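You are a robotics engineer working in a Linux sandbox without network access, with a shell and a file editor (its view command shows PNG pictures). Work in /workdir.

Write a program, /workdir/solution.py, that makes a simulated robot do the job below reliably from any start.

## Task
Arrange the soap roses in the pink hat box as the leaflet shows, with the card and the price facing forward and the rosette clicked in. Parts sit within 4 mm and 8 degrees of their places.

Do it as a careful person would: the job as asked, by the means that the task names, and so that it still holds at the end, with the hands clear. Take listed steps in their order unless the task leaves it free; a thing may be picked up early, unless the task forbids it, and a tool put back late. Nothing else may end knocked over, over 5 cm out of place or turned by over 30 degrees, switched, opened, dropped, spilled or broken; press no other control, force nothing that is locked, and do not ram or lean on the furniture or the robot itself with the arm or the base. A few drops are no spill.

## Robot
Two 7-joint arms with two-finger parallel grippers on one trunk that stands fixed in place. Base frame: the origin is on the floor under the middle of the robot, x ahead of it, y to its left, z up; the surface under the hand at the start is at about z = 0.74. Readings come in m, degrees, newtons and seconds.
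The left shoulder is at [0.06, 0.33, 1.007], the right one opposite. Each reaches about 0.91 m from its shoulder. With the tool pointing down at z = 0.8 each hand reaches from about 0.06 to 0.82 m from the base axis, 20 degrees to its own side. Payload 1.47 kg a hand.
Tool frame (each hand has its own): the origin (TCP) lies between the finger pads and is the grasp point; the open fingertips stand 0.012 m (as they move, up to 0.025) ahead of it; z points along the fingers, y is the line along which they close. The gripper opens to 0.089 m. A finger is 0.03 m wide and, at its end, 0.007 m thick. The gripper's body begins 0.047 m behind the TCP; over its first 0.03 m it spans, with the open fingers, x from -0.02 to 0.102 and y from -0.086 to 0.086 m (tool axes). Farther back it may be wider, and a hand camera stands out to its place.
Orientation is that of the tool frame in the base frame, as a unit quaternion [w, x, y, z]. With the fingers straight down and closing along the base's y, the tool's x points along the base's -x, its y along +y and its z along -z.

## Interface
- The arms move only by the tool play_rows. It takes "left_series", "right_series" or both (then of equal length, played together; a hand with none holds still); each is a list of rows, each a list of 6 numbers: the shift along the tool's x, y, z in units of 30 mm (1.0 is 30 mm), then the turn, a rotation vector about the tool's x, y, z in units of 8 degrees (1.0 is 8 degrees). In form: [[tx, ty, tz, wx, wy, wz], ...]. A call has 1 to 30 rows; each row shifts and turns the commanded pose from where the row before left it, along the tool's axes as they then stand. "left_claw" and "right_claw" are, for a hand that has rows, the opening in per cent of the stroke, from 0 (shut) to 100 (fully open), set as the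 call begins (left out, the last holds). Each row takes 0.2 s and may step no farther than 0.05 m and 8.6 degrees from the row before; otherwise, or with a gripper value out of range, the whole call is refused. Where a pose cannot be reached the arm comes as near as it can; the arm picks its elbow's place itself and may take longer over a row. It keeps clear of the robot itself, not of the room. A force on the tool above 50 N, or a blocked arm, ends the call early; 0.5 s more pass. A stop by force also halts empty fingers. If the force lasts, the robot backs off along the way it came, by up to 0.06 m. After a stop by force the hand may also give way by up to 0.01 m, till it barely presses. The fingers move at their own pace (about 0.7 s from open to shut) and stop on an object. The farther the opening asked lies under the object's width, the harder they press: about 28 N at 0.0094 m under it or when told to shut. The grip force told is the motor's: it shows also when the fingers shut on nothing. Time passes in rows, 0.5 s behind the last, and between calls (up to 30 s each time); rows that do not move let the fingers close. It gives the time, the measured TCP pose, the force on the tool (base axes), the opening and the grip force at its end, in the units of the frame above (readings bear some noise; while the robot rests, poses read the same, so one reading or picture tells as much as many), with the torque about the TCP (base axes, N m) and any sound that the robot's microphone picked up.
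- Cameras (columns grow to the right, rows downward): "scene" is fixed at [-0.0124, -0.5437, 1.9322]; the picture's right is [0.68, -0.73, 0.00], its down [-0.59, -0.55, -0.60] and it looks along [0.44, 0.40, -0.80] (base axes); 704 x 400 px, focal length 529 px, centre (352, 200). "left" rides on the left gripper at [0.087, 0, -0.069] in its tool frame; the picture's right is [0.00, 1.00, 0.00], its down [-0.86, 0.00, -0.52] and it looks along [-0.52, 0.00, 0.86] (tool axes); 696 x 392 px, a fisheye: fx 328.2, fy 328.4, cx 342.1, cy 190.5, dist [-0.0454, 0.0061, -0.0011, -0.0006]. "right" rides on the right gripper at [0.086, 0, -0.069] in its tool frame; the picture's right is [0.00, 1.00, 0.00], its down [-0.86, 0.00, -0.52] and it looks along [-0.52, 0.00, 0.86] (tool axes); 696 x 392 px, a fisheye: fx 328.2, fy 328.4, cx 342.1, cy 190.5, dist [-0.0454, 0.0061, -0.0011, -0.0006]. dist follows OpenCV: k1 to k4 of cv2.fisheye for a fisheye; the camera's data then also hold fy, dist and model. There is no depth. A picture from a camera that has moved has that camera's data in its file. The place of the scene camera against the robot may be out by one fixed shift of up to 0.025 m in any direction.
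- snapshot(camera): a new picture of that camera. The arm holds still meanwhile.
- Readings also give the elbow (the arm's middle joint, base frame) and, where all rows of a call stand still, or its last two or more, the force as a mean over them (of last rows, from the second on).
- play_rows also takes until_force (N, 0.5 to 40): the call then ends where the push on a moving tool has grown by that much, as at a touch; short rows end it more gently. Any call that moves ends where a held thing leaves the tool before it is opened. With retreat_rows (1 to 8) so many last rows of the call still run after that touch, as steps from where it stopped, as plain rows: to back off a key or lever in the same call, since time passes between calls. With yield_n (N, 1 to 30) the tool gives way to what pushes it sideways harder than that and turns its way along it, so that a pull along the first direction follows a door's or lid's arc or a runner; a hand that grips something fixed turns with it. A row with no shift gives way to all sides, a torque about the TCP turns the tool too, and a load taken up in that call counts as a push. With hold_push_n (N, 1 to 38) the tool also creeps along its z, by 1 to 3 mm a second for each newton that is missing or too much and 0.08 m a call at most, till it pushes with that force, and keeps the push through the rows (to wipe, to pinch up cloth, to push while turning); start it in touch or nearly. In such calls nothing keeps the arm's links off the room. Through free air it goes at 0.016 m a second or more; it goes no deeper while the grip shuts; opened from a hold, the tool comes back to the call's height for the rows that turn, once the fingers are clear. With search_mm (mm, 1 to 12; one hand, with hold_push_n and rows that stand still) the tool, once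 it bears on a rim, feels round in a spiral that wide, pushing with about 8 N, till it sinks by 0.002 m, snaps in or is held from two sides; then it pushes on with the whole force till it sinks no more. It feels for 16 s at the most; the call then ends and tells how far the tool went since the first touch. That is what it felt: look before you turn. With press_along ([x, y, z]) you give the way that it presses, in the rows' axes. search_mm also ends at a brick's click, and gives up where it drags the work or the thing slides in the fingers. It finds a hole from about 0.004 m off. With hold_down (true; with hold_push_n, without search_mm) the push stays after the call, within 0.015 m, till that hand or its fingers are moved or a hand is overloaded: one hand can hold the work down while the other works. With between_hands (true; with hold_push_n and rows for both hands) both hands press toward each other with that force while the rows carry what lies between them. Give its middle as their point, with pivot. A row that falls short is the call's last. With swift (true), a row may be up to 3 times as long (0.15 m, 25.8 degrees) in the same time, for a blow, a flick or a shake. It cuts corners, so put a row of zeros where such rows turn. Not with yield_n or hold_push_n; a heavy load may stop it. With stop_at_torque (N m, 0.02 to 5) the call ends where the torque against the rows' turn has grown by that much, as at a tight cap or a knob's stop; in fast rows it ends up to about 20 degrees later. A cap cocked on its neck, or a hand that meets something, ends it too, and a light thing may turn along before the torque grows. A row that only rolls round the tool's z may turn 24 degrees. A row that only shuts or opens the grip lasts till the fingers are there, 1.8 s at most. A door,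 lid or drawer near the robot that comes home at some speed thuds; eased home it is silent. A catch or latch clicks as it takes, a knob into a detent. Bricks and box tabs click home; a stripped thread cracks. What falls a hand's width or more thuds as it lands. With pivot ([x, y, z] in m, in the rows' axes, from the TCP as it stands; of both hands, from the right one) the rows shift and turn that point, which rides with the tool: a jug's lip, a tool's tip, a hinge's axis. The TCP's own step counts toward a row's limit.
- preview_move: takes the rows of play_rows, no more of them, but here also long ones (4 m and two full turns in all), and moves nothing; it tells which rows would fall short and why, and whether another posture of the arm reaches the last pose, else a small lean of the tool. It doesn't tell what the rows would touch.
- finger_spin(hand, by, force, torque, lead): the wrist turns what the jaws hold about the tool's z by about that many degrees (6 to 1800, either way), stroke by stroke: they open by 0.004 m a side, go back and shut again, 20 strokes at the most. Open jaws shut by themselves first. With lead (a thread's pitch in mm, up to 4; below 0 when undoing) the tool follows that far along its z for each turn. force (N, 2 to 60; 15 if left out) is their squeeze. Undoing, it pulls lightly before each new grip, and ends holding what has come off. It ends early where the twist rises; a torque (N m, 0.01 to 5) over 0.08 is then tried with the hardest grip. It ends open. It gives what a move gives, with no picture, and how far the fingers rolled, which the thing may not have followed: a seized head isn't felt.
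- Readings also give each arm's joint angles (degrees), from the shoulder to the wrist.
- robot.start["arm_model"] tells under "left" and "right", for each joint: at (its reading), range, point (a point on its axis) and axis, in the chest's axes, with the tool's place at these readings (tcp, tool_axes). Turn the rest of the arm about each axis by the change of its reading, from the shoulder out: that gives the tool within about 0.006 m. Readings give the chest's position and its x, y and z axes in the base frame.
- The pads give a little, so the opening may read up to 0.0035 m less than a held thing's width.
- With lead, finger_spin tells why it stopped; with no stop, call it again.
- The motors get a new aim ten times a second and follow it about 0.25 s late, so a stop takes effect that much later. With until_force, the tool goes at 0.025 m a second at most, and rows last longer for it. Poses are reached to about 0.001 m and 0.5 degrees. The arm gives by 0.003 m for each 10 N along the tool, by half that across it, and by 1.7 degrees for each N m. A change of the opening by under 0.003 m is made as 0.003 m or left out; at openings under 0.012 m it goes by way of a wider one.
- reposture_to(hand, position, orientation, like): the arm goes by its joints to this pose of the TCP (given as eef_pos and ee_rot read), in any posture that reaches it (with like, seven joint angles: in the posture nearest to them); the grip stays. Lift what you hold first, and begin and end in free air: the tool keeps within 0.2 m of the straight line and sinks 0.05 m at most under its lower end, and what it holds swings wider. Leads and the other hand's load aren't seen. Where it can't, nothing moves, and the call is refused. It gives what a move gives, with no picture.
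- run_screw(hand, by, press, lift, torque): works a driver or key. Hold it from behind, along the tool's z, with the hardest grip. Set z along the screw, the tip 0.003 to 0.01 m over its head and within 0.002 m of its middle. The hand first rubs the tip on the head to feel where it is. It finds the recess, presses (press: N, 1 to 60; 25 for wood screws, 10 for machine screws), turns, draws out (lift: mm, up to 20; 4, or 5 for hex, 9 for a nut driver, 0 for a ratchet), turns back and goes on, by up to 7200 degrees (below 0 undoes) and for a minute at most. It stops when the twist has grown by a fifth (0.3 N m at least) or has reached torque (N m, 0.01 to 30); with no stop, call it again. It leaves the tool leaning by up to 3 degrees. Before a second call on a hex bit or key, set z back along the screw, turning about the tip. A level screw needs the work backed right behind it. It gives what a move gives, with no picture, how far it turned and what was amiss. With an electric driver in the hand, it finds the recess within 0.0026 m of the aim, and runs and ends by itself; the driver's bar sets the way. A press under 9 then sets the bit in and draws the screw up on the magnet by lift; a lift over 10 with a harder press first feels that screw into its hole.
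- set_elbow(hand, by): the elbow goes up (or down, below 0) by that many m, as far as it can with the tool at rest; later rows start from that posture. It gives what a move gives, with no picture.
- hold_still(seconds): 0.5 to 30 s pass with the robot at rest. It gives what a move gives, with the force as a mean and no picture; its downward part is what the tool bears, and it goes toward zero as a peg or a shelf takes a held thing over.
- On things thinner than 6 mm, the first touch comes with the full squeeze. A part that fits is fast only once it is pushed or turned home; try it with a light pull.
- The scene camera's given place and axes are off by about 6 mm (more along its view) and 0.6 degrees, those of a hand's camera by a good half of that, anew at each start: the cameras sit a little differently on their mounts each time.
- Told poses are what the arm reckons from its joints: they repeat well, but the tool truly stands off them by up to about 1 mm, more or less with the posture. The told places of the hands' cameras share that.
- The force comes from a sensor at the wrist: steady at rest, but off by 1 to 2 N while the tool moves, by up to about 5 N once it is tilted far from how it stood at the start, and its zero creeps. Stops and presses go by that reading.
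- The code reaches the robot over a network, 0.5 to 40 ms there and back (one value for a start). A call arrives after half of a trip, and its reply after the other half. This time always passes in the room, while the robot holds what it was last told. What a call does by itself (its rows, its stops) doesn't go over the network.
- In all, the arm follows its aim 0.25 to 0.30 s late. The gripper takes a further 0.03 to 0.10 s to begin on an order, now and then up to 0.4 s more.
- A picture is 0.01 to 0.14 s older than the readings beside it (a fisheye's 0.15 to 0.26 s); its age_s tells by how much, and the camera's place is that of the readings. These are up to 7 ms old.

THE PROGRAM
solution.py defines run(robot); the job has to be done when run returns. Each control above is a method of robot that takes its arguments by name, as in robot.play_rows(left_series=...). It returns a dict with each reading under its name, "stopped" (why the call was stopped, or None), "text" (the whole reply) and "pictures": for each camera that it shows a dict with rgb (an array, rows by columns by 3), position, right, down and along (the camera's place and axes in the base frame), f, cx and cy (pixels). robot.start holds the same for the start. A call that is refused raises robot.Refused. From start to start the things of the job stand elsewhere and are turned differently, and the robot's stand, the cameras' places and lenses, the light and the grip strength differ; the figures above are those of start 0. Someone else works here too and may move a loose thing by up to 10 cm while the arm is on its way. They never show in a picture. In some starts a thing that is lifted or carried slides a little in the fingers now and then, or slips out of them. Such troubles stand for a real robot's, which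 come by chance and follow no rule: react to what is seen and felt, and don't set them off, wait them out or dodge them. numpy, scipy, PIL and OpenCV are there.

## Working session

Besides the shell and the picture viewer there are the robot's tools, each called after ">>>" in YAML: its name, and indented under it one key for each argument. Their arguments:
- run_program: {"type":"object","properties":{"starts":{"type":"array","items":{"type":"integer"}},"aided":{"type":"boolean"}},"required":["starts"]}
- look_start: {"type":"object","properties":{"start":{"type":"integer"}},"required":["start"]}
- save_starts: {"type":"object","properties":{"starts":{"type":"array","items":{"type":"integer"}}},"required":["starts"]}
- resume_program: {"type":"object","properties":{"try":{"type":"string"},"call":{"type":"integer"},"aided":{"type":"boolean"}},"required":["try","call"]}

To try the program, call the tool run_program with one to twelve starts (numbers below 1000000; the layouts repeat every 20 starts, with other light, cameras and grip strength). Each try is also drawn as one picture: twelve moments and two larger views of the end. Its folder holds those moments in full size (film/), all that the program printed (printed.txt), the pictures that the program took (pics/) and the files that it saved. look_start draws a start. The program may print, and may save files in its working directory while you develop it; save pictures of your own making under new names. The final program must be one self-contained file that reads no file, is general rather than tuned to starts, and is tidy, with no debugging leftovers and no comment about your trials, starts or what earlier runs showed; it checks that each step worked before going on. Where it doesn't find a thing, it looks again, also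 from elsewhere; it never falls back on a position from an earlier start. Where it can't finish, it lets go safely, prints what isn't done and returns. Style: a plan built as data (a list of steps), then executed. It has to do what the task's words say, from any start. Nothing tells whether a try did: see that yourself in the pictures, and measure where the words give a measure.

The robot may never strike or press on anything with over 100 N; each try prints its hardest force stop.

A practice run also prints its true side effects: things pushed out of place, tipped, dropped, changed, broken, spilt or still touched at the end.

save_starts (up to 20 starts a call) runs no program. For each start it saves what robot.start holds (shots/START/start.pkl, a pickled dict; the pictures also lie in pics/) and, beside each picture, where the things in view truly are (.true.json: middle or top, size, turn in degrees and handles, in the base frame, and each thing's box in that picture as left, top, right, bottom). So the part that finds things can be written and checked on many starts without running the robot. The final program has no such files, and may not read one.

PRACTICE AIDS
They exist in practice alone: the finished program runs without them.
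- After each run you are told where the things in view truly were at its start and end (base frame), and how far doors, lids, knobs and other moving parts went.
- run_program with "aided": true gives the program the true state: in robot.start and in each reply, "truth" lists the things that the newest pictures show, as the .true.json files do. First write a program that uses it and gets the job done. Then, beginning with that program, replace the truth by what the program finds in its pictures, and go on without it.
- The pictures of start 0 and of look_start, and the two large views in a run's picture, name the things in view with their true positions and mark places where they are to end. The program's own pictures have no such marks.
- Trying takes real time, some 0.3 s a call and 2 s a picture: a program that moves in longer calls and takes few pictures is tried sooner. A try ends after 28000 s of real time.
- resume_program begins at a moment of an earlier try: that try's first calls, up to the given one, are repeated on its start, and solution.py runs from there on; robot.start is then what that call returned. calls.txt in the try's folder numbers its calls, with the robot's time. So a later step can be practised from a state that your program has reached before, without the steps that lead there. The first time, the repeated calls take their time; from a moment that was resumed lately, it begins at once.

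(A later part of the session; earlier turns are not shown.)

```bash
cd /workdir && cat src/10_geo.py src/15_const.py src/17_things.py
```

```text
import itertools
from collections import Counter
from contextlib import contextmanager, suppress
from dataclasses import dataclass, replace
from functools import cache, cached_property

import cv2
import numpy as np
from numpy.linalg import inv as inverse
from scipy import ndimage
from scipy.optimize import least_squares
from scipy.spatial.distance import cdist
from scipy.spatial.transform import Rotation

X, Y, Z = np.eye(3)


# ---------------------------------------------------------------- geometry

def norm(v):
    return np.linalg.norm(v, axis=-1)


def unit(v):
    v = np.asarray(v, float)
    return v / (norm(v)[..., None] + 1e-12)


def heading(degrees):
    a = np.radians(degrees)
    return np.stack([np.cos(a), np.sin(a), np.zeros_like(a)], -1)


def azimuth(v):
    return np.degrees(np.arctan2(v[..., 1], v[..., 0]))


def wrap(degrees, period=360):
    return (degrees + period / 2) % period - period / 2


def angle(a, b):
    return np.degrees(np.arccos(np.clip((unit(a) * unit(b)).sum(-1), -1, 1)))


def turn(axis, degrees):
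    return Rotation.from_rotvec(unit(axis) * np.radians(degrees)).as_matrix()


def axes(z, x):
    """The rotation with this z axis whose x axis is nearest to the given one."""
    z = unit(z)
    x = unit(x - z * (z @ x))
    return np.column_stack([x, np.cross(z, x), z])


def frame(p=(0, 0, 0), R=np.eye(3)):
    T = np.eye(4)
    T[:3, :3], T[:3, 3] = R, p
    return T


def carry(T, points):
    """Points given in the frame T (or in each of many frames), in the outer frame."""
    points = np.asarray(points, float)
    if T.ndim == 2:
        return points @ T[:3, :3].T + T[:3, 3]
    return points @ np.swapaxes(T[:, :3, :3], 1, 2) + T[:, None, :3, 3]


def shifted(T, by):
    T = T.copy()
    T[..., :3, 3] += by
    return T


def nudged(T, x):
    """T shifted by x[:3] and turned by the rotation vector x[3:], both in its own axes."""
    return T @ frame(x[:3], Rotation.from_rotvec(x[3:6]).as_matrix())


def apart(A, B):
    """The angle in degrees between two frames, or between each of many."""
    return np.degrees(np.arccos(np.clip(((A[..., :3, :3] * B[..., :3, :3]).sum((-1, -2)) - 1) / 2, -1, 1)))


def spins(count):
    return np.array([frame(R=turn(Z, 360 * k / count)) for k in range(count)])


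def ring(radius, count, z=0.0, first=0.0):
    return radius * heading(first + np.arange(count) * 360 / count) + z * Z


def grid(*ranges):
    return np.array(list(itertools.product(*ranges)), float)


class Kinematics:
    """Forward and inverse kinematics of one arm, for many poses at once."""

    def __init__(self, model, chest):
        self.at = np.radians(model['at'])
        self.low, self.high = np.radians(model['range']).T + np.radians([[8], [-8]])
        self.low[3], self.high[3] = np.radians([24, 150])
        self.points = np.array(model['point']) + chest
        self.axes = unit(model['axis'])
        self.cross = np.array([np.cross(np.eye(3), a) for a in self.axes])
        tool_axes = Rotation.from_matrix(np.array(model['tool_axes']).T).as_matrix()
        self.tool = frame(np.array(model['tcp']) + chest, tool_axes)
        self.shoulder = self.points[0]

    def forward(self, q):
        """The tool's poses, the joints' axes and a point on each of them."""
        n = len(q)
        T = np.tile(np.eye(4), (n, 1, 1))
        R, t = T[:, :3, :3], T[:, :3, 3]
        directions, points = np.empty((n, 7, 3)), np.empty((n, 7, 3))
        for j, K in enumerate(self.cross):
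            directions[:, j], points[:, j] = R @ self.axes[j], R @ self.points[j] + t
            a = (q[:, j] - self.at[j])[:, None, None]
            R = R @ (np.eye(3) + np.sin(a) * K + (1 - np.cos(a)) * (K @ K))
            t = points[:, j] - R @ self.points[j]
        T[:, :3, :3], T[:, :3, 3] = R, t
        return T @ self.tool, directions, points

    def follow(self, poses, q, swing=None, steps=20):
        """Joint angles for the poses, reached from q, and which of them are reached."""
        for step in range(steps):
            T, directions, points = self.forward(q)
            spin = Rotation.from_matrix(poses[:, :3, :3] @ np.swapaxes(T[:, :3, :3], 1, 2))
            error = np.c_[poses[:, :3, 3] - T[:, :3, 3], 0.25 * spin.as_rotvec()]
            J = np.concatenate([np.cross(directions, T[:, None, :3, 3] - points), 0.25 * directions], 2)
            pull = np.zeros_like(q)
            if swing is not None and step < steps - 10:
                pull[:, 2] = 0.5 * (swing - q[:, 2])
            ease = np.where((q <= self.low) | (q >= self.high), 0.05, 1.0) * [1, 1, 0.5, 1, 1, 1, 1]
            Jw = J * ease[:, :, None]
            rest = error - np.einsum('nji,nj->ni', J, pull)
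            move = Jw @ np.linalg.solve(np.swapaxes(J, 1, 2) @ Jw + 2e-5 * np.eye(6), rest[:, :, None])
            move = move[:, :, 0] + pull
            move /= np.maximum(1, np.abs(move).max(1, keepdims=True) / 0.4)
            q = np.clip(q + move, self.low, self.high)
        return q, norm(error) < 0.001

    def solve(self, poses):
        """Joint angles for the poses, with the elbow as high as may be, and which are reached."""
        poses = np.asarray(poses).reshape(-1, 4, 4)
        best, done = np.zeros((len(poses), 7)), np.zeros(len(poses), bool)
        wrist = poses[:, :3, 3] - 0.25 * poses[:, :3, 2] - self.shoulder
        for swing in np.radians([0, 35, -35]):
            todo = np.flatnonzero(~done & (norm(wrist) < 0.76))
            if not len(todo):
                break
            q = np.tile(np.radians([0.0, 10, 0, 95, 0, 85, 0]), (len(todo), 1))
            q[:, 0] = -np.sign(self.shoulder[1]) * np.radians(azimuth(wrist[todo]))
            T, directions, _ = self.forward(q)
            E = np.swapaxes(T[:, :3, :3], 1, 2) @ poses[todo, :3, :3]
            twist = np.arctan2(E[:, 1, 0] - E[:, 0, 1], E[:, 0, 0] + E[:, 1, 1])
            q[:, 6] = twist * np.sign((directions[:, 6] * T[:, :3, 2]).sum(1))
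            best[todo], done[todo] = self.follow(poses[todo], q, swing, 32)
        return best, done
# ---------------------------------------------------------------- the things' measures (m)

TABLE, RACKS = 0.74, 0.034

# The box's frame: origin in the middle of the foam's top, x to the box's front, z up.
FOAM = TABLE + 0.070
BOX_RADIUS, RIM = 0.0985, 0.012
OUTER_HOLES = ring(0.0775, 10)
KEY_TOP = 0.010
SOCKET = np.array([0.1048, -0.0397, 0.006])
POCKET = np.array([0.1000, 0.0467, 0.006])

# The riser's frame: origin in the middle of its top, x to one of its holes.
RISER_RADIUS, RISER_HEIGHT, TUBE = 0.0515, 0.028, 0.030
INNER_HOLES = ring(0.036, 5)

STROKE = 0.089
CAMERA = frame([0.0865, 0, -0.069], axes([-0.517, 0, 0.856], Y))


def reach(width):
    """How far the fingertips stand ahead of the TCP at this opening."""
    return np.sqrt(0.055 ** 2 - (width / 2 - 0.009) ** 2) - 0.030


def finger_blocks(width):
    """Both fingers as blocks in the tool frame, each given by its ranges in x, y and z."""
    pad, tip = width / 2, reach(width)
    one = [[(-0.016, 0.016), (pad, pad + 0.007), (tip - 0.012, tip)],
           [(-0.016, 0.016), (pad, pad + 0.013), (tip - 0.043, tip - 0.012)],
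           [(-0.011, 0.011), (pad, pad + 0.027), (tip - 0.058, tip - 0.040)],
           [(-0.009, 0.009), (0.01, max(pad + 0.045, 0.07)), (-0.062, tip - 0.055)]]
    return one + [[x, (-y[1], -y[0]), z] for x, y, z in one]
# ---------------------------------------------------------------- the things' shapes
# A loose thing's z axis points to the end that goes into its place, its x axis out of its face.

def lathe(*profile):
    """The corners of a convex body round the z axis, from its radii and their heights."""
    return np.concatenate([ring(radius, 12, z) for radius, z in profile])


@dataclass
class Coat:
    """Convex bodies of one colour. Pixels of the hiding colours tell nothing about them."""
    colour: str
    bodies: list
    weight: float = 1.0
    hiding: tuple = ()


@dataclass
class Solid:
    """A block with these half sizes; with two of them, a cylinder's radius and half height."""
    pose: np.ndarray
    half: tuple

    def distance(self, points):
        p = np.abs((points - self.pose[:3, 3]) @ self.pose[:3, :3])
        if len(self.half) == 2:
            p = np.stack([np.hypot(p[..., 0], p[..., 1]), p[..., 2]], -1)
        p = p - self.half
        return norm(np.maximum(p, 0)) + np.minimum(p.max(-1), 0)

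    def balls(self, pose):
        """Spheres that fill it, in the frame in which its thing has this pose."""
        half = np.r_[self.half[0], self.half][-3:]
        radius = max(half.min(), 0.005)
        filling = balls(radius, *[np.linspace(-1, 1, int(np.ceil(h / radius))) * max(h - radius, 0) for h in half])
        return carry_balls(pose @ self.pose, filling)


def rod(radius, low, high):
    return Solid(frame((low + high) / 2 * Z), (radius, (high - low) / 2))


def block(*ranges):
    return Solid(frame(np.mean(ranges, 1)), tuple(np.ptp(ranges, axis=1) / 2))


def balls(radius, *ranges):
    """Spheres on a grid, each a row of x, y, z and radius."""
    return grid(*ranges, [radius])


def carry_balls(T, spheres):
    return np.c_[carry(T, spheres[:, :3]), spheres[:, 3]]


STEM = [lathe((0.0025, 0.0), (0.0025, 0.0395), (0.0012, 0.041)), lathe((0.0026, 0.002), (0.0055, -0.004))]
HEAD = [lathe((0.008, -0.008), (0.0165, -0.014), (0.0195, -0.023), (0.0185, -0.034), (0.013, -0.040))]
POST = [grid([-0.0027, 0.014], [-0.0045, 0.0045], [-0.005, 0.005]), lathe((0.003, 0.005), (0.003, 0.0205), (0.0014, 0.0225))]
SATIN = [lathe((0.016, 0.0125), (0.0246, 0.019), (0.0246, 0.0255), (0.013, 0.032))[:, ::-1] - 0.0055 * Z]
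CARD = [grid([-0.001, 0.001], [-0.028, 0.028], [-0.019, 0.019])]
STICK = [lathe((0.002, 0.019), (0.002, 0.093))]
PRICE = [grid([-0.0008, 0.0008], [-0.021, 0.021], [-0.014, 0.028])]
TAB = [grid([-0.0008, 0.0008], [-0.015, 0.015], [0.028, 0.058])]

SOLIDS = {
    'box': [rod(BOX_RADIUS + 0.002, TABLE - FOAM, RIM), block((0.095, 0.114), (-0.05, -0.03), (-0.022, 0.006)),
            block((0.088, 0.106), (0.027, 0.066), (-0.022, 0.006))],
    'riser': [rod(RISER_RADIUS, -RISER_HEIGHT, 0), rod(0.008, 0, TUBE)],
    'rose': [rod(0.02, -0.039, -0.008), rod(0.003, -0.008, 0.041)],
    'rosette': [Solid(frame([0.023, 0, -0.0055], axes(X, Z)), (0.024, 0.008)), block((-0.003, 0.015), (-0.005, 0.005), (-0.005, 0.022))],
    'price': [block((-0.001, 0.001), (-0.021, 0.021), (-0.014, 0.058))],
    'card': [block((-0.001, 0.001), (-0.028, 0.028), (-0.019, 0.019)), rod(0.002, 0.019, 0.093)],
}


@dataclass(eq=False)
class Thing:
    kind: str
    pose: np.ndarray
    colour: str = ''
    score: float = 0.0
    place: object = None
    retried: bool = False
    held: str = ''

    @property
    def at(self):
        return self.pose[:3, 3]

    @property
    def upright(self):
        return self.kind == 'riser' or self.pose[2, 2] < -0.8

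    @property
    def name(self):
        return f'{self.colour} {self.kind}'.strip()

    @property
    def solids(self):
        return [Solid(self.pose @ solid.pose, solid.half) for solid in SOLIDS[self.kind]]

    @property
    def coats(self):
        if self.kind == 'rose' and self.held == 'head':
            return [Coat('stem', STEM)]
        if self.kind == 'rose' and (self.held or self.upright):
            return [Coat(self.colour, HEAD, 0.15)]
        if self.kind == 'rose':
            return [Coat('stem', STEM, 1.0, (self.colour,)), Coat(self.colour, HEAD, 0.25, ('stem',))]
        if self.kind == 'rosette':
            bodies = [body * [1, 0.7 if self.held else 1, 1] for body in POST + SATIN]
            return [Coat('satin' if self.held else 'post', bodies[:2]), Coat('satin', bodies, 0.6)]
        return [Coat('paper', CARD if self.kind == 'card' else PRICE + TAB if self.held else PRICE)]
```

```bash
cd /workdir && cat src/20_pic.py src/25_fit.py
```

```text
# ---------------------------------------------------------------- pictures

def ramp(x, low, high):
    """0 at low, 1 at high, straight in between."""
    return np.clip((x - low) / (high - low), 0, 1)


def band(x, low, high, soft):
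    return ramp(x, low - soft, low + soft) * ramp(x, high + soft, high - soft)


# Each takes a pixel's brightness, red and blue (logarithms, the wood's being 0) and gives 0 to 1.
COLOURS = {
    'wood': lambda l, r, b: band(r + 0.5 * b + 0.08 * l, -0.06, 0.15, 0.02) * band(b, -0.3, 0.15, 0.02) * ramp(l, -1.7, -1.4),
    'green': lambda l, r, b: ramp(-r - 0.5 * np.maximum(b, 0), 0.12, 0.42) * ramp(b, 0.3, 0.2),
    'stem': lambda l, r, b: ramp(-r, 0.12, 0.42) * ramp(-b, 0.01, 0.11),
    'foam': lambda l, r, b: ramp(-r, 0.3, 0.45) * band(b, -0.1, 0.2, 0.04),
    'cream': lambda l, r, b: ramp(0.4 * b - r - 0.11 * l, 0.1, 0.16) * band(r, -0.33, 0.04, 0.03) * band(b, -0.1, 0.4, 0.04),
    'pink': lambda l, r, b: ramp(b, 0.2, 0.45) * ramp(r, 0.1, 0.3) * ramp(r - b, 0.45, 0.2),
    'red': lambda l, r, b: ramp(r, 0.35, 0.7) * ramp(r - b, 0.2, 0.45) * ramp(b, 0.0, 0.15),
    'satin': lambda l, r, b: ramp(b, 0.15, 0.4) * ramp(r + b, 0.35, 0.75),
    'paper': lambda l, r, b: ramp(b, 0.08, 0.2) * ramp(r - b, 0.5, 0.3) * ramp(l, -1.3, -1.0),
    'dark': lambda l, r, b: ramp(l, -0.95, -1.25) * ramp(r + 0.11 * l, 0, -0.06),
    'box': lambda l, r, b: band(r, -0.07, 0.3, 0.05) * band(b, 0.2, 0.48, 0.05),
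}


class Camera:
    """What is learnt about a hand's camera: how it sits on its mount and how it shows the wood."""

    def __init__(self):
        self.offset = np.eye(4)
        self.wood = None


class Picture:
    """A fisheye picture with its place, and maps of how well each pixel fits the job's colours."""

    def __init__(self, data, camera, opening):
        self.rgb, self.camera, self.opening = data['rgb'], camera, opening
        self.maps = {}
        told = np.column_stack([data['right'], data['down'], data['along']])
        self.told = frame(data['position'], Rotation.from_matrix(told).as_matrix())
        self.focal, self.centre = np.array([data['f'], data['fy']]), np.array([data['cx'], data['cy']])
        self.lens = np.r_[data['dist'][::-1], 1]
        self.size = np.array(self.rgb.shape[1::-1])

    @property
    def pose(self):
        return self.told @ self.camera.offset

    @property
    def eye(self):
        return self.pose[:3, 3]

    def project(self, points, pose=None):
        pose = self.pose if pose is None else pose
        v = (points - pose[:3, 3]) @ pose[:3, :3]
        r = np.hypot(v[..., 0], v[..., 1]) + 1e-12
        theta = np.minimum(np.arctan2(r, v[..., 2]), 1.6)
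        return v[..., :2] * (theta * np.polyval(self.lens, theta ** 2) / r)[..., None] * self.focal + self.centre

    def rays(self, pixels):
        xy = (np.asarray(pixels, float) - self.centre) / self.focal
        r = theta = norm(xy) + 1e-12
        for _ in range(6):
            theta = r / np.polyval(self.lens, np.minimum(theta, 1.6) ** 2)
        v = np.concatenate([xy * (np.sin(theta) / r)[..., None], np.cos(theta)[..., None]], -1)
        return v @ self.pose[:3, :3].T

    def on_level(self, pixels, z):
        rays = self.rays(pixels)
        return self.eye + rays * ((z - self.eye[2]) / np.minimum(rays[..., 2], -1e-3))[..., None]

    def read(self, image, points):
        """The image's values where the points show; 0 outside of it."""
        pixels = self.project(points).astype(np.float32).reshape(-1, 2)
        count = len(pixels)
        if not count:
            return np.zeros(points.shape[:-1] + image.shape[2:])
        pixels = np.resize(pixels, (-(-count // 500), 500, 2))
        values = cv2.remap(image, pixels, None, cv2.INTER_LINEAR)
        return values.reshape(-1, *image.shape[2:])[:count].reshape(*points.shape[:-1], *image.shape[2:])

    @cached_property
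    def raw_tones(self):
        """Per pixel the logarithms of brightness, red over green and blue over green."""
        r, g, b = np.log(cv2.GaussianBlur(self.rgb.astype(np.float32), (0, 0), 0.8) + 6).transpose(2, 0, 1)
        return np.dstack([np.maximum(np.maximum(r, g), b), r - g, b - g])

    @cached_property
    def tones(self):
        return self.raw_tones - self.camera.wood

    @cached_property
    def seen(self):
        """1 where the pixel shows the room, 0 at the own fingers and the picture's edges."""
        seen = np.zeros(self.rgb.shape[:2], np.float32)
        cv2.circle(seen, tuple(self.centre.astype(int).tolist()), 325, 1.0, -1)
        seen[:3], seen[-32:] = 0, 0
        for block in finger_blocks(self.opening):
            corners = self.project(grid(*block), CAMERA @ self.camera.offset)
            cv2.fillConvexPoly(seen, cv2.convexHull(corners.astype(np.int32)), 0.0)
        return cv2.erode(seen, np.ones((11, 11)))

    @cached_property
    def bare(self):
        """1 where nothing but wood shows."""
        return cv2.GaussianBlur(self.map('wood'), (0, 0), 1.2)

    def map(self, colour):
        if colour not in self.maps:
            self.maps[colour] = (COLOURS[colour](*self.tones.transpose(2, 0, 1)) * self.seen).astype(np.float32)
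        return self.maps[colour]


def learn_wood(camera, pictures):
    """Takes the commonest colour on the table as the camera's reference."""
    table = grid(np.arange(0.25, 0.75, 0.01), np.arange(-0.45, 0.55, 0.01), [TABLE])
    tones = np.concatenate([p.read(p.raw_tones, table) for p in pictures])
    tones = tones[tones[:, 0] > np.log(60)]
    wood = np.median(tones, 0)
    for _ in range(4):
        wood = np.median(tones[norm(tones[:, 1:] - wood[1:]) < 0.12], 0)
    camera.wood = wood.astype(np.float32)
# ---------------------------------------------------------------- fitting shapes to pictures

class Patch:
    """The part of a picture around a point, as a pinhole camera aimed at that point would show it."""

    def __init__(self, picture, centre, half, coats, step):
        self.picture, self.step, self.middle = picture, step, round(half / step)
        self.depth = norm(centre - picture.eye)
        view = frame(picture.eye, axes(centre - picture.eye, picture.pose[:3, 0]))
        self.view = inverse(view)
        self.points = carry(view, level_grid(self.depth * Z, half, step).swapaxes(0, 1))
        self.shown = [self.shade(coat.colour) for coat in coats]
        self.other = [(1 - shown) * (1 - np.max([self.shade(c) for c in ('dark', *coat.hiding)], 0)) * self.read(picture.seen)
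                      for coat, shown in zip(coats, self.shown)]
        self.gain = [shown - other for shown, other in zip(self.shown, self.other)]

    def read(self, image):
        return self.picture.read(image, self.points)

    def shade(self, colour):
        if colour != 'post':
            return self.read(self.picture.map(colour))
        satin, depth = self.shade('satin'), self.read(self.picture.tones)[..., 1:].sum(-1)
        usual = np.percentile(depth[satin > 0.9], 60) if (satin > 0.9).any() else 0
        pale = satin * ramp(depth, 0.93 * usual, 0.8 * usual).astype(np.float32)
        return cv2.morphologyEx(pale, cv2.MORPH_OPEN, disc(0.0015 / self.step))

    def project(self, poses, points):
        v = carry(self.view @ poses, points)
        return v[..., :2] / np.maximum(v[..., 2:], 0.01) * self.depth / self.step + self.middle

    def cover(self, image, poses, bodies):
        """For each pose the image's sum (mm^2) over what the bodies cover."""
        corners = [self.project(poses, body) for body in bodies]
        every = np.concatenate(corners, 1)
        low = np.clip(every.min(1) - 1, 0, len(image) - 1).astype(int)
        high = np.clip(every.max(1) + 2, low + 1, len(image)).astype(int)
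        corners = [np.round((c - low[:, None]) * 16).astype(np.int32) for c in corners]
        sums = np.zeros(len(poses))
        for k, ((left, top), (right, bottom)) in enumerate(zip(low, high)):
            mask = np.zeros((bottom - top, right - left), np.uint8)
            for c in corners:
                cv2.fillConvexPoly(mask, cv2.convexHull(c[k]), 1, shift=4)
            sums[k] = cv2.mean(image[top:bottom, left:right], mask)[0] * cv2.countNonZero(mask)
        return sums * (1000 * self.step) ** 2


def search(score, count, rounds, size=40):
    """The point near the origin with the highest score, by random trials that narrow down."""
    random = np.random.default_rng(0)
    weights = np.log(size // 4 + 0.5) - np.log(np.arange(1, size // 4 + 1))
    weights /= weights.sum()
    mean, covariance = np.zeros(count), np.eye(count)
    for _ in range(rounds):
        steps = random.standard_normal((size // 2, count)) @ np.linalg.cholesky(covariance).T
        steps = np.r_[steps, -steps]
        best = steps[np.argsort(-score(mean + steps))[:len(weights)]]
        mean = mean + weights @ best
        covariance = 0.5 * covariance + 0.5 * (best.T * weights) @ best + 1e-8 * np.eye(count)
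    return mean


def nudges(x):
    T = np.tile(np.eye(4), (len(x), 1, 1))
    T[:, :3, :3], T[:, :3, 3] = Rotation.from_rotvec(x[:, 3:]).as_matrix(), x[:, :3]
    return T


class Sight:
    """A shape and the parts of some pictures where it is expected."""

    def __init__(self, coats, pictures, pose, margin=0.02, step=0.0005):
        self.coats = coats
        corners = np.concatenate([body for coat in coats for body in coat.bodies])
        middle = (corners.min(0) + corners.max(0)) / 2
        half = norm(corners - middle).max() + margin
        self.patches = [Patch(picture, carry(pose, middle), half, coats, step) for picture in pictures]

    def sums(self, layer, poses):
        return np.array([[patch.cover(image, poses, coat.bodies) for coat, image in zip(self.coats, getattr(patch, layer))]
                         for patch in self.patches])

    def score(self, poses):
        return np.array([coat.weight for coat in self.coats]) @ self.sums('gain', poses).sum(0)

    def fit(self, pose, slack, about=None, rounds=22):
        """The best pose near the given one; slack tells how far it may be off along and about the axes of a frame."""
        about = pose if about is None else about
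        free, inner = np.diag(slack)[np.flatnonzero(slack)], inverse(about) @ pose
        x = search(lambda x: self.score(about @ nudges(x @ free) @ inner) - 2 * (x ** 2).sum(1), len(free), rounds)
        return nudged(about, x @ free) @ inner

    def match(self, pose):
        """For each picture and coat, the share of its area in sight that has the right colour."""
        shown, other = self.sums('shown', pose[None])[..., 0], self.sums('other', pose[None])[..., 0]
        return (shown + 2) / (shown + other + 4)
```

```bash
cd /workdir && cat src/30_find.py src/32_loose.py src/40_scene.py
```

```text
# ---------------------------------------------------------------- finding things

def level_grid(centre, half, step):
    offsets = np.arange(-round(half / step), round(half / step) + 1) * step
    return centre + offsets[:, None, None] * X + offsets[None, :, None] * Y


def table_grid(z, step):
    x, y = np.arange(0.17, 0.95, step), np.arange(-0.62, 0.62, step)
    return x[:, None, None] * X + y[None, :, None] * Y + z * Z


def disc(radius, hollow=-1.0):
    """A round mask; its measures are in cells."""
    n = int(np.ceil(radius))
    r = np.hypot(*np.mgrid[-n:n + 1, -n:n + 1])
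    return ((r <= radius) & (r > hollow)).astype(np.uint8)


def spread(image, mask):
    return cv2.filter2D(image.astype(np.float32), -1, mask / mask.sum())


def peaks(score, least, gap):
    """The cells where the score is highest within so many cells, best first."""
    cells = np.argwhere((score >= cv2.dilate(score, disc(gap))) & (score > least))
    kept = []
    for cell in sorted(cells.tolist(), key=lambda c: -score[c[0], c[1]]):
        if all(np.hypot(cell[0] - k[0], cell[1] - k[1]) > gap for k in kept):
            kept.append(tuple(cell))
    return kept


def vote(pictures, colour, points):
    """How well the points have this colour in the pictures that show them, near and steep views first."""
    total, weights = 0.0, 1e-3
    for picture in pictures:
        sight = picture.eye - points
        weight = (np.maximum(sight[..., 2], 0) * 0.3 / (sight ** 2).sum(-1)) ** 2
        total = total + weight * picture.read(picture.map(colour), points)
        weights = weights + weight * picture.read(picture.seen, points)
    return total / weights


def find_holes(picture, centre, half, colour='green'):
    """The pixels of the middles of the holes in a surface of this colour on the level of centre."""
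    step = 0.0005
    points = level_grid(centre, half, step)
    light = picture.read(picture.tones, points)[..., 0].copy()
    surface = picture.read(picture.map(colour), points)
    around = cv2.morphologyEx(light, cv2.MORPH_CLOSE, disc(0.007 / step))
    around = np.minimum(around, spread(light * surface, disc(16, 12)) / (spread(surface, disc(16, 12)) + 1e-3) + 0.08)
    count, labels, stats, middles = cv2.connectedComponentsWithStats((light < around - 0.24).astype(np.uint8))
    rim = spread(surface, disc(0.0062 / step, 0.0045 / step))
    found = []
    for (_, _, w, h, area), (j, i) in zip(stats[1:], middles[1:]):
        if 130 < area < 360 and area > 0.62 * w * h and max(w, h) < 1.35 * min(w, h) and rim[round(i), round(j)] > 0.8:
            found.append(points[0, 0] + step * (i * X + j * Y))
    return picture.project(np.reshape(found, (-1, 3)))


def pair_holes(picture, pixels, holes, within):
    """Which of the holes show at which of the pixels."""
    if not len(pixels):
        return np.zeros(0, int), pixels
    gaps = norm(np.cross(picture.rays(pixels)[None], (holes - picture.eye)[:, None]))
    near = gaps.min(1) < within
    return np.flatnonzero(near), pixels[gaps.argmin(1)[near]]


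def ring_of_holes(spots, holes, pose, within):
    """The level pose near the given one that lays most of the holes on the spots, turned as little as may be."""
    radius, pitch = norm(holes[0]), 360 / len(holes)
    best, most = None, 0
    for a, b in itertools.permutations(spots[:24], 2):
        half = norm(b - a) / 2
        if 0.25 * radius < half < 0.97 * radius:
            centre = (a + b) / 2 + np.cross(Z, unit(b - a)) * np.sqrt(radius ** 2 - half ** 2)
            swing = wrap(azimuth(a - centre) - azimuth(pose[:3, 0]), pitch)
            trial = frame(centre, turn(Z, azimuth(pose[:3, 0]) + swing))
            hits = ramp(norm(carry(trial, holes)[:, None] - spots[None]).min(1), 0.006, 0.002).sum()
            if hits > most and norm(centre - pose[:3, 3]) < within:
                best, most = trial, hits
    return best, most


def fit_holes(sightings, holes, pose, slack):
    """Refines a pose by the holes' pixels in each picture; slack tells how far it may give in each way."""
    pairs = []
    for within in (0.008, 0.003):
        pairs = [(p, *pair_holes(p, pixels, carry(pose, holes), within)) for p, pixels in sightings]

        def misfit(x):
            placed = carry(nudged(pose, x * slack), holes)
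            return np.concatenate([(p.project(placed[k]) - pixels).ravel() for p, k, pixels in pairs] + [0.4 * x])

        pose = nudged(pose, least_squares(misfit, np.zeros(6), loss='soft_l1').x * slack)
    return pose, sum(len(k) for _, k, _ in pairs)


def fit_ring(pictures, holes, pose, slack, within=0.03):
    """The pose of a ring of holes near the given pose and the number of sightings that bear it out."""
    sightings = [(p, find_holes(p, pose[:3, 3], norm(holes[0]) + within + 0.01)) for p in pictures]
    trials = [ring_of_holes(p.on_level(pixels, pose[2, 3]), holes, pose, within) for p, pixels in sightings]
    best, most = max(trials, key=lambda trial: trial[1])
    return fit_holes(sightings, holes, best, slack) if most > 2.5 else (pose, 0)


def nearest_views(pictures, point, count):
    shown = [p for p in pictures if p.read(p.seen, point + ring(0.02, 6)).mean() > 0.8]
    return sorted(shown, key=lambda p: norm(p.eye - point))[:count]


def box_front(pictures, box):
    """Of the ten ways to lay the ring of holes, the one with the price's pocket and the socket in place."""
    pocket = POCKET + grid([-0.003, 0.003], [-0.01, 0, 0.01, 0.016], [0])
    scores, trials = [], [box @ frame(R=turn(Z, 36 * k)) for k in range(10)]
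    for trial in trials:
        socket = carry(trial, SOCKET + np.r_[[0 * Z], ring(0.0065, 6)])
        dips = [np.median(light[1:]) - light[0] for p in pictures if p.read(p.seen, socket).min() > 0.9
                for light in [p.read(p.tones, socket)[:, 0]]]
        scores.append(vote(pictures, 'box', carry(trial, pocket)).mean() + np.mean(np.clip(dips or [0], 0, 0.7)))
    return trials[int(np.argmax(scores))]


def find_box(pictures):
    points = table_grid(FOAM, 0.006)
    foam = vote(pictures, 'foam', points)
    score = spread(foam, disc(15, 10)) - spread(foam, disc(22, 18))
    for cell in peaks(score, 0.2, 15)[:3]:
        views = nearest_views(pictures, points[cell], 4)
        if views:
            box, count = fit_ring(views, OUTER_HOLES, frame(points[cell]), [0.02, 0.02, 0.001, 0, 0, 0.3], 0.04)
            if count >= 6:
                return box_front(views, box)
    return None


def find_riser(pictures, box):
    points = table_grid(TABLE + RISER_HEIGHT + 0.004, 0.004)
    foam = vote(pictures, 'foam', points)
    score = spread(foam, disc(12, 4)) - spread(foam, disc(18, 15))
    score[norm((points - box[:3, 3])[..., :2]) < BOX_RADIUS + 0.03] = 0
    spots = [(points[cell], 0.03) for cell in peaks(score, 0.3, 12)[:3]] + [(carry(box, (RISER_HEIGHT + 0.006) * Z), 0.07)]
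    for spot, within in spots:
        views = nearest_views(pictures, spot, 4)
        if views:
            riser, count = fit_ring(views, INNER_HOLES, frame(spot), [0.02, 0.02, 0.01, 0.05, 0.05, 0.3], within)
            if count >= 4:
                return riser
    return None


def calibrate(camera, pictures, box):
    """Learns how a camera sits on its mount from the box's holes; gives the misfit that is left, in pixels."""
    sightings = [(p, find_holes(p, box[:3, 3], 0.1)) for p in pictures]
    slack = np.r_[0.02, 0.02, 0.001, 0, 0, 0.2, [0.004] * 3, [0.007] * 3]
    x = np.zeros(12)
    for within in (0.015, 0.004):
        holes = carry(nudged(box, x * slack), OUTER_HOLES)
        pairs = [(p, *pair_holes(p, pixels, holes, within)) for p, pixels in sightings]

        def misfit(x):
            placed, offset = carry(nudged(box, x * slack), OUTER_HOLES), nudged(np.eye(4), (x * slack)[6:])
            return np.concatenate([(p.project(placed[k], p.told @ offset) - pixels).ravel()
                                   for p, k, pixels in pairs] + [x])

        x = least_squares(misfit, x, loss='soft_l1').x
        camera.offset = nudged(np.eye(4), (x * slack)[6:])
    return np.std(misfit(x)[:-12]) if sum(len(k) >= 5 for _, k, _ in pairs) >= 4 else np.inf
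def emptiness(pictures, points):
    """0 to 1: how surely some picture shows the bare table through the points."""
    best = np.zeros(points.shape[:-1], np.float32)
    for picture in pictures:
        sight = points - picture.eye
        behind = picture.eye + sight * ((TABLE - picture.eye[2]) / np.minimum(sight[..., 2:], -1e-3))
        on_table = (behind[..., 0] > 0.2) & (behind[..., 0] < 0.98) & (np.abs(behind[..., 1] + 0.1) < 0.69)
        best = np.maximum(best, picture.read(picture.bare, points) * on_table)
    return best


def blobs(pictures, colour, z, radius):
    """The middles of round patches of this colour at this height, with their scores."""
    step = 0.004
    points = table_grid(z, step)
    shade = vote(pictures, colour, points)
    score = spread(shade, disc(0.7 * radius / step)) - 0.8 * spread(shade, disc(1.6 * radius / step, 1.25 * radius / step))
    return [(points[cell], score[cell]) for cell in peaks(score, 0.3, 1.2 * radius / step)]


def stem_from(pictures, head):
    """The pose of the lying rose with this head that shows most stem, and how much."""
    trials = grid(np.arange(0, 360, 4.0), [-0.003, 0, 0.003], [0, 1, 2])
    along, kind = heading(trials[:, 0]), trials[:, 2].astype(int)
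    across = np.cross(Z, along)
    along = unit(along - np.array([0, 0, 0.25])[kind, None] * Z)
    middle = head + 0.024 * along + trials[:, 1:2] * across + np.array([-0.003, 0.005, -0.003])[kind, None] * Z
    stem = middle[:, None] + np.r_[-0.004, -0.002, 0, 0.002:0.037:0.006][:, None] * along[:, None]
    shade = [vote(pictures, 'stem', stem + side * across[:, None]).mean(1) for side in (0, 0.008, -0.008)]
    score = shade[0] - np.maximum(shade[1], shade[2])
    return frame(middle[score.argmax()], axes(along[score.argmax()], Z)), score.max()


def find_roses(pictures, colour):
    found = []
    for head, score in blobs(pictures, colour, TABLE + 0.022, 0.019):
        pose, stem = stem_from(pictures, head)
        found.append(Thing('rose', pose, colour, (score + min(stem, 0.6) / 0.6) / 2 * emptiness(pictures, head + ring(0.035, 12)).mean()))
    for head, score in blobs(pictures, colour, TABLE + 0.075, 0.019):
        inside, beside, under = [emptiness(pictures, head + ring(r, 12, z)).mean() for r, z in ((0.01, 0), (0.03, 0), (0.014, -0.036))]
        found.append(Thing('rose', frame(head - 0.026 * Z, axes(-Z, X)), colour, (score + 1 - inside) / 2 * beside * under))
    return found


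def find_rosette(pictures):
    found = []
    for middle, score in blobs(pictures, 'satin', TABLE + 0.02, 0.023):
        score *= vote(pictures, 'pink', middle + ring(0.012, 12)).mean() * emptiness(pictures, middle + ring(0.04, 12)).mean()
        found.append(Thing('rosette', frame(middle + 0.022 * Z, axes(X, -Z)), score=score))
    return found


def find_sheets(pictures, kind, z, width):
    """The upright sheets of paper with this width and their middle at this height."""
    step = 0.0025
    points, fronts = table_grid(z, step), heading(np.arange(90, 270, 10.0))
    shade, cells = vote(pictures, 'paper', points), level_grid(0, width, step)
    scores = []
    for front in fronts:
        ahead, aside = np.abs(cells @ front), np.abs(cells @ np.cross(Z, front)) / width
        scores.append(spread(shade, (ahead < 0.002) & (aside < 0.45))
                      - spread(shade, (np.abs(ahead - 0.01) < 0.003) & (aside < 0.45))
                      - spread(shade, (ahead < 0.002) & (np.abs(aside - 0.72) < 0.15)) / 2)
    best, way = np.max(scores, 0), np.argmax(scores, 0)
    found = []
    for cell in peaks(best, 0.25, 0.02 / step):
        pose = frame(points[cell], axes(-Z, fronts[way[cell]]))
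        face = grid([0], np.array([-0.35, 0, 0.35]) * width, [-0.008, 0, 0.008])
        beside = np.r_[face + 0.02 * X, face - 0.02 * X, face - 0.035 * Z]
        score = best[cell] * emptiness(pictures, carry(pose, beside)).mean() ** 2
        found.append(Thing(kind, pose, score=score * vote(pictures, 'paper', carry(pose, face)).mean()))
    return found
# ---------------------------------------------------------------- the bench

CELL, WALL, FAR = 0.006, 0.6, 0.08


class Scene:
    """The known things, and the heights of all the rest on the bench."""

    def __init__(self):
        self.things = []
        self.floor = table_grid(TABLE, CELL)
        self.set_heights(np.clip(1.8 * (self.floor[..., 0] - 0.76), 0.13, 0.3))

    def forget(self, thing):
        self.things = [other for other in self.things if other is not thing or other.kind == 'box']

    def set_heights(self, heights):
        free = np.arange(68) * CELL >= (heights * (self.floor[..., 0] > 0.25))[..., None]
        self.field = ((ndimage.distance_transform_edt(free) - 0.5) * CELL).astype(np.float32)

    def learn_heights(self, pictures):
        """Carves away what shows bare table; tall things are taken to lean back like the leaflet."""
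        solid = emptiness(pictures, self.floor + 0.008 * Z) < 0.7
        for part in [part for thing in self.things for part in thing.solids]:
            solid &= part.distance(self.floor + (part.pose[2, 3] - TABLE) * Z) > 0.014
        solid &= (self.floor[..., 0] > 0.25) & (self.floor[..., 1] < WALL - 0.03)
        solid = ndimage.binary_opening(solid, np.ones((3, 3)))
        labels, count = ndimage.label(solid)
        heights = np.zeros(solid.shape)
        for z in np.arange(0.016, 0.2, 0.008):
            heights[solid] = z
            solid[solid] = emptiness(pictures, self.floor[solid] + z * Z) < 0.7
        heights = ndimage.grey_closing(np.minimum(heights, 0.11), 5)
        for label in np.unique(labels[solid]):
            if (solid & (labels == label)).sum() > 30:
                behind = np.cumsum(np.maximum.accumulate(labels == label, 0), 0) * CELL
                heights = np.maximum(heights, np.minimum(1.8 * behind, 0.3))
                if behind.any(0).sum() * CELL > 0.3:
                    slope = 1.8 * (behind.max(1, keepdims=True) + CELL)
                    heights = np.where(behind > 0, np.minimum(heights, slope), heights)
        self.set_heights(heights)

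    def distance(self, points, ignore=()):
        """How far each point is from everything but the ignored things, as far as that is near."""
        cells = (points - self.floor[0, 0]).T / CELL
        gaps = np.min([ndimage.map_coordinates(self.field, cells, order=1, mode='nearest'),
                       points[:, 2] - TABLE, WALL - points[:, 1]], 0)
        for part in [part for thing in self.things if thing not in ignore for part in thing.solids]:
            near = np.flatnonzero(cdist(points, part.pose[None, :3, 3])[:, 0] < norm(np.array(part.half)) + FAR)
            gaps[near] = np.minimum(gaps[near], part.distance(points[near]))
        return gaps
```

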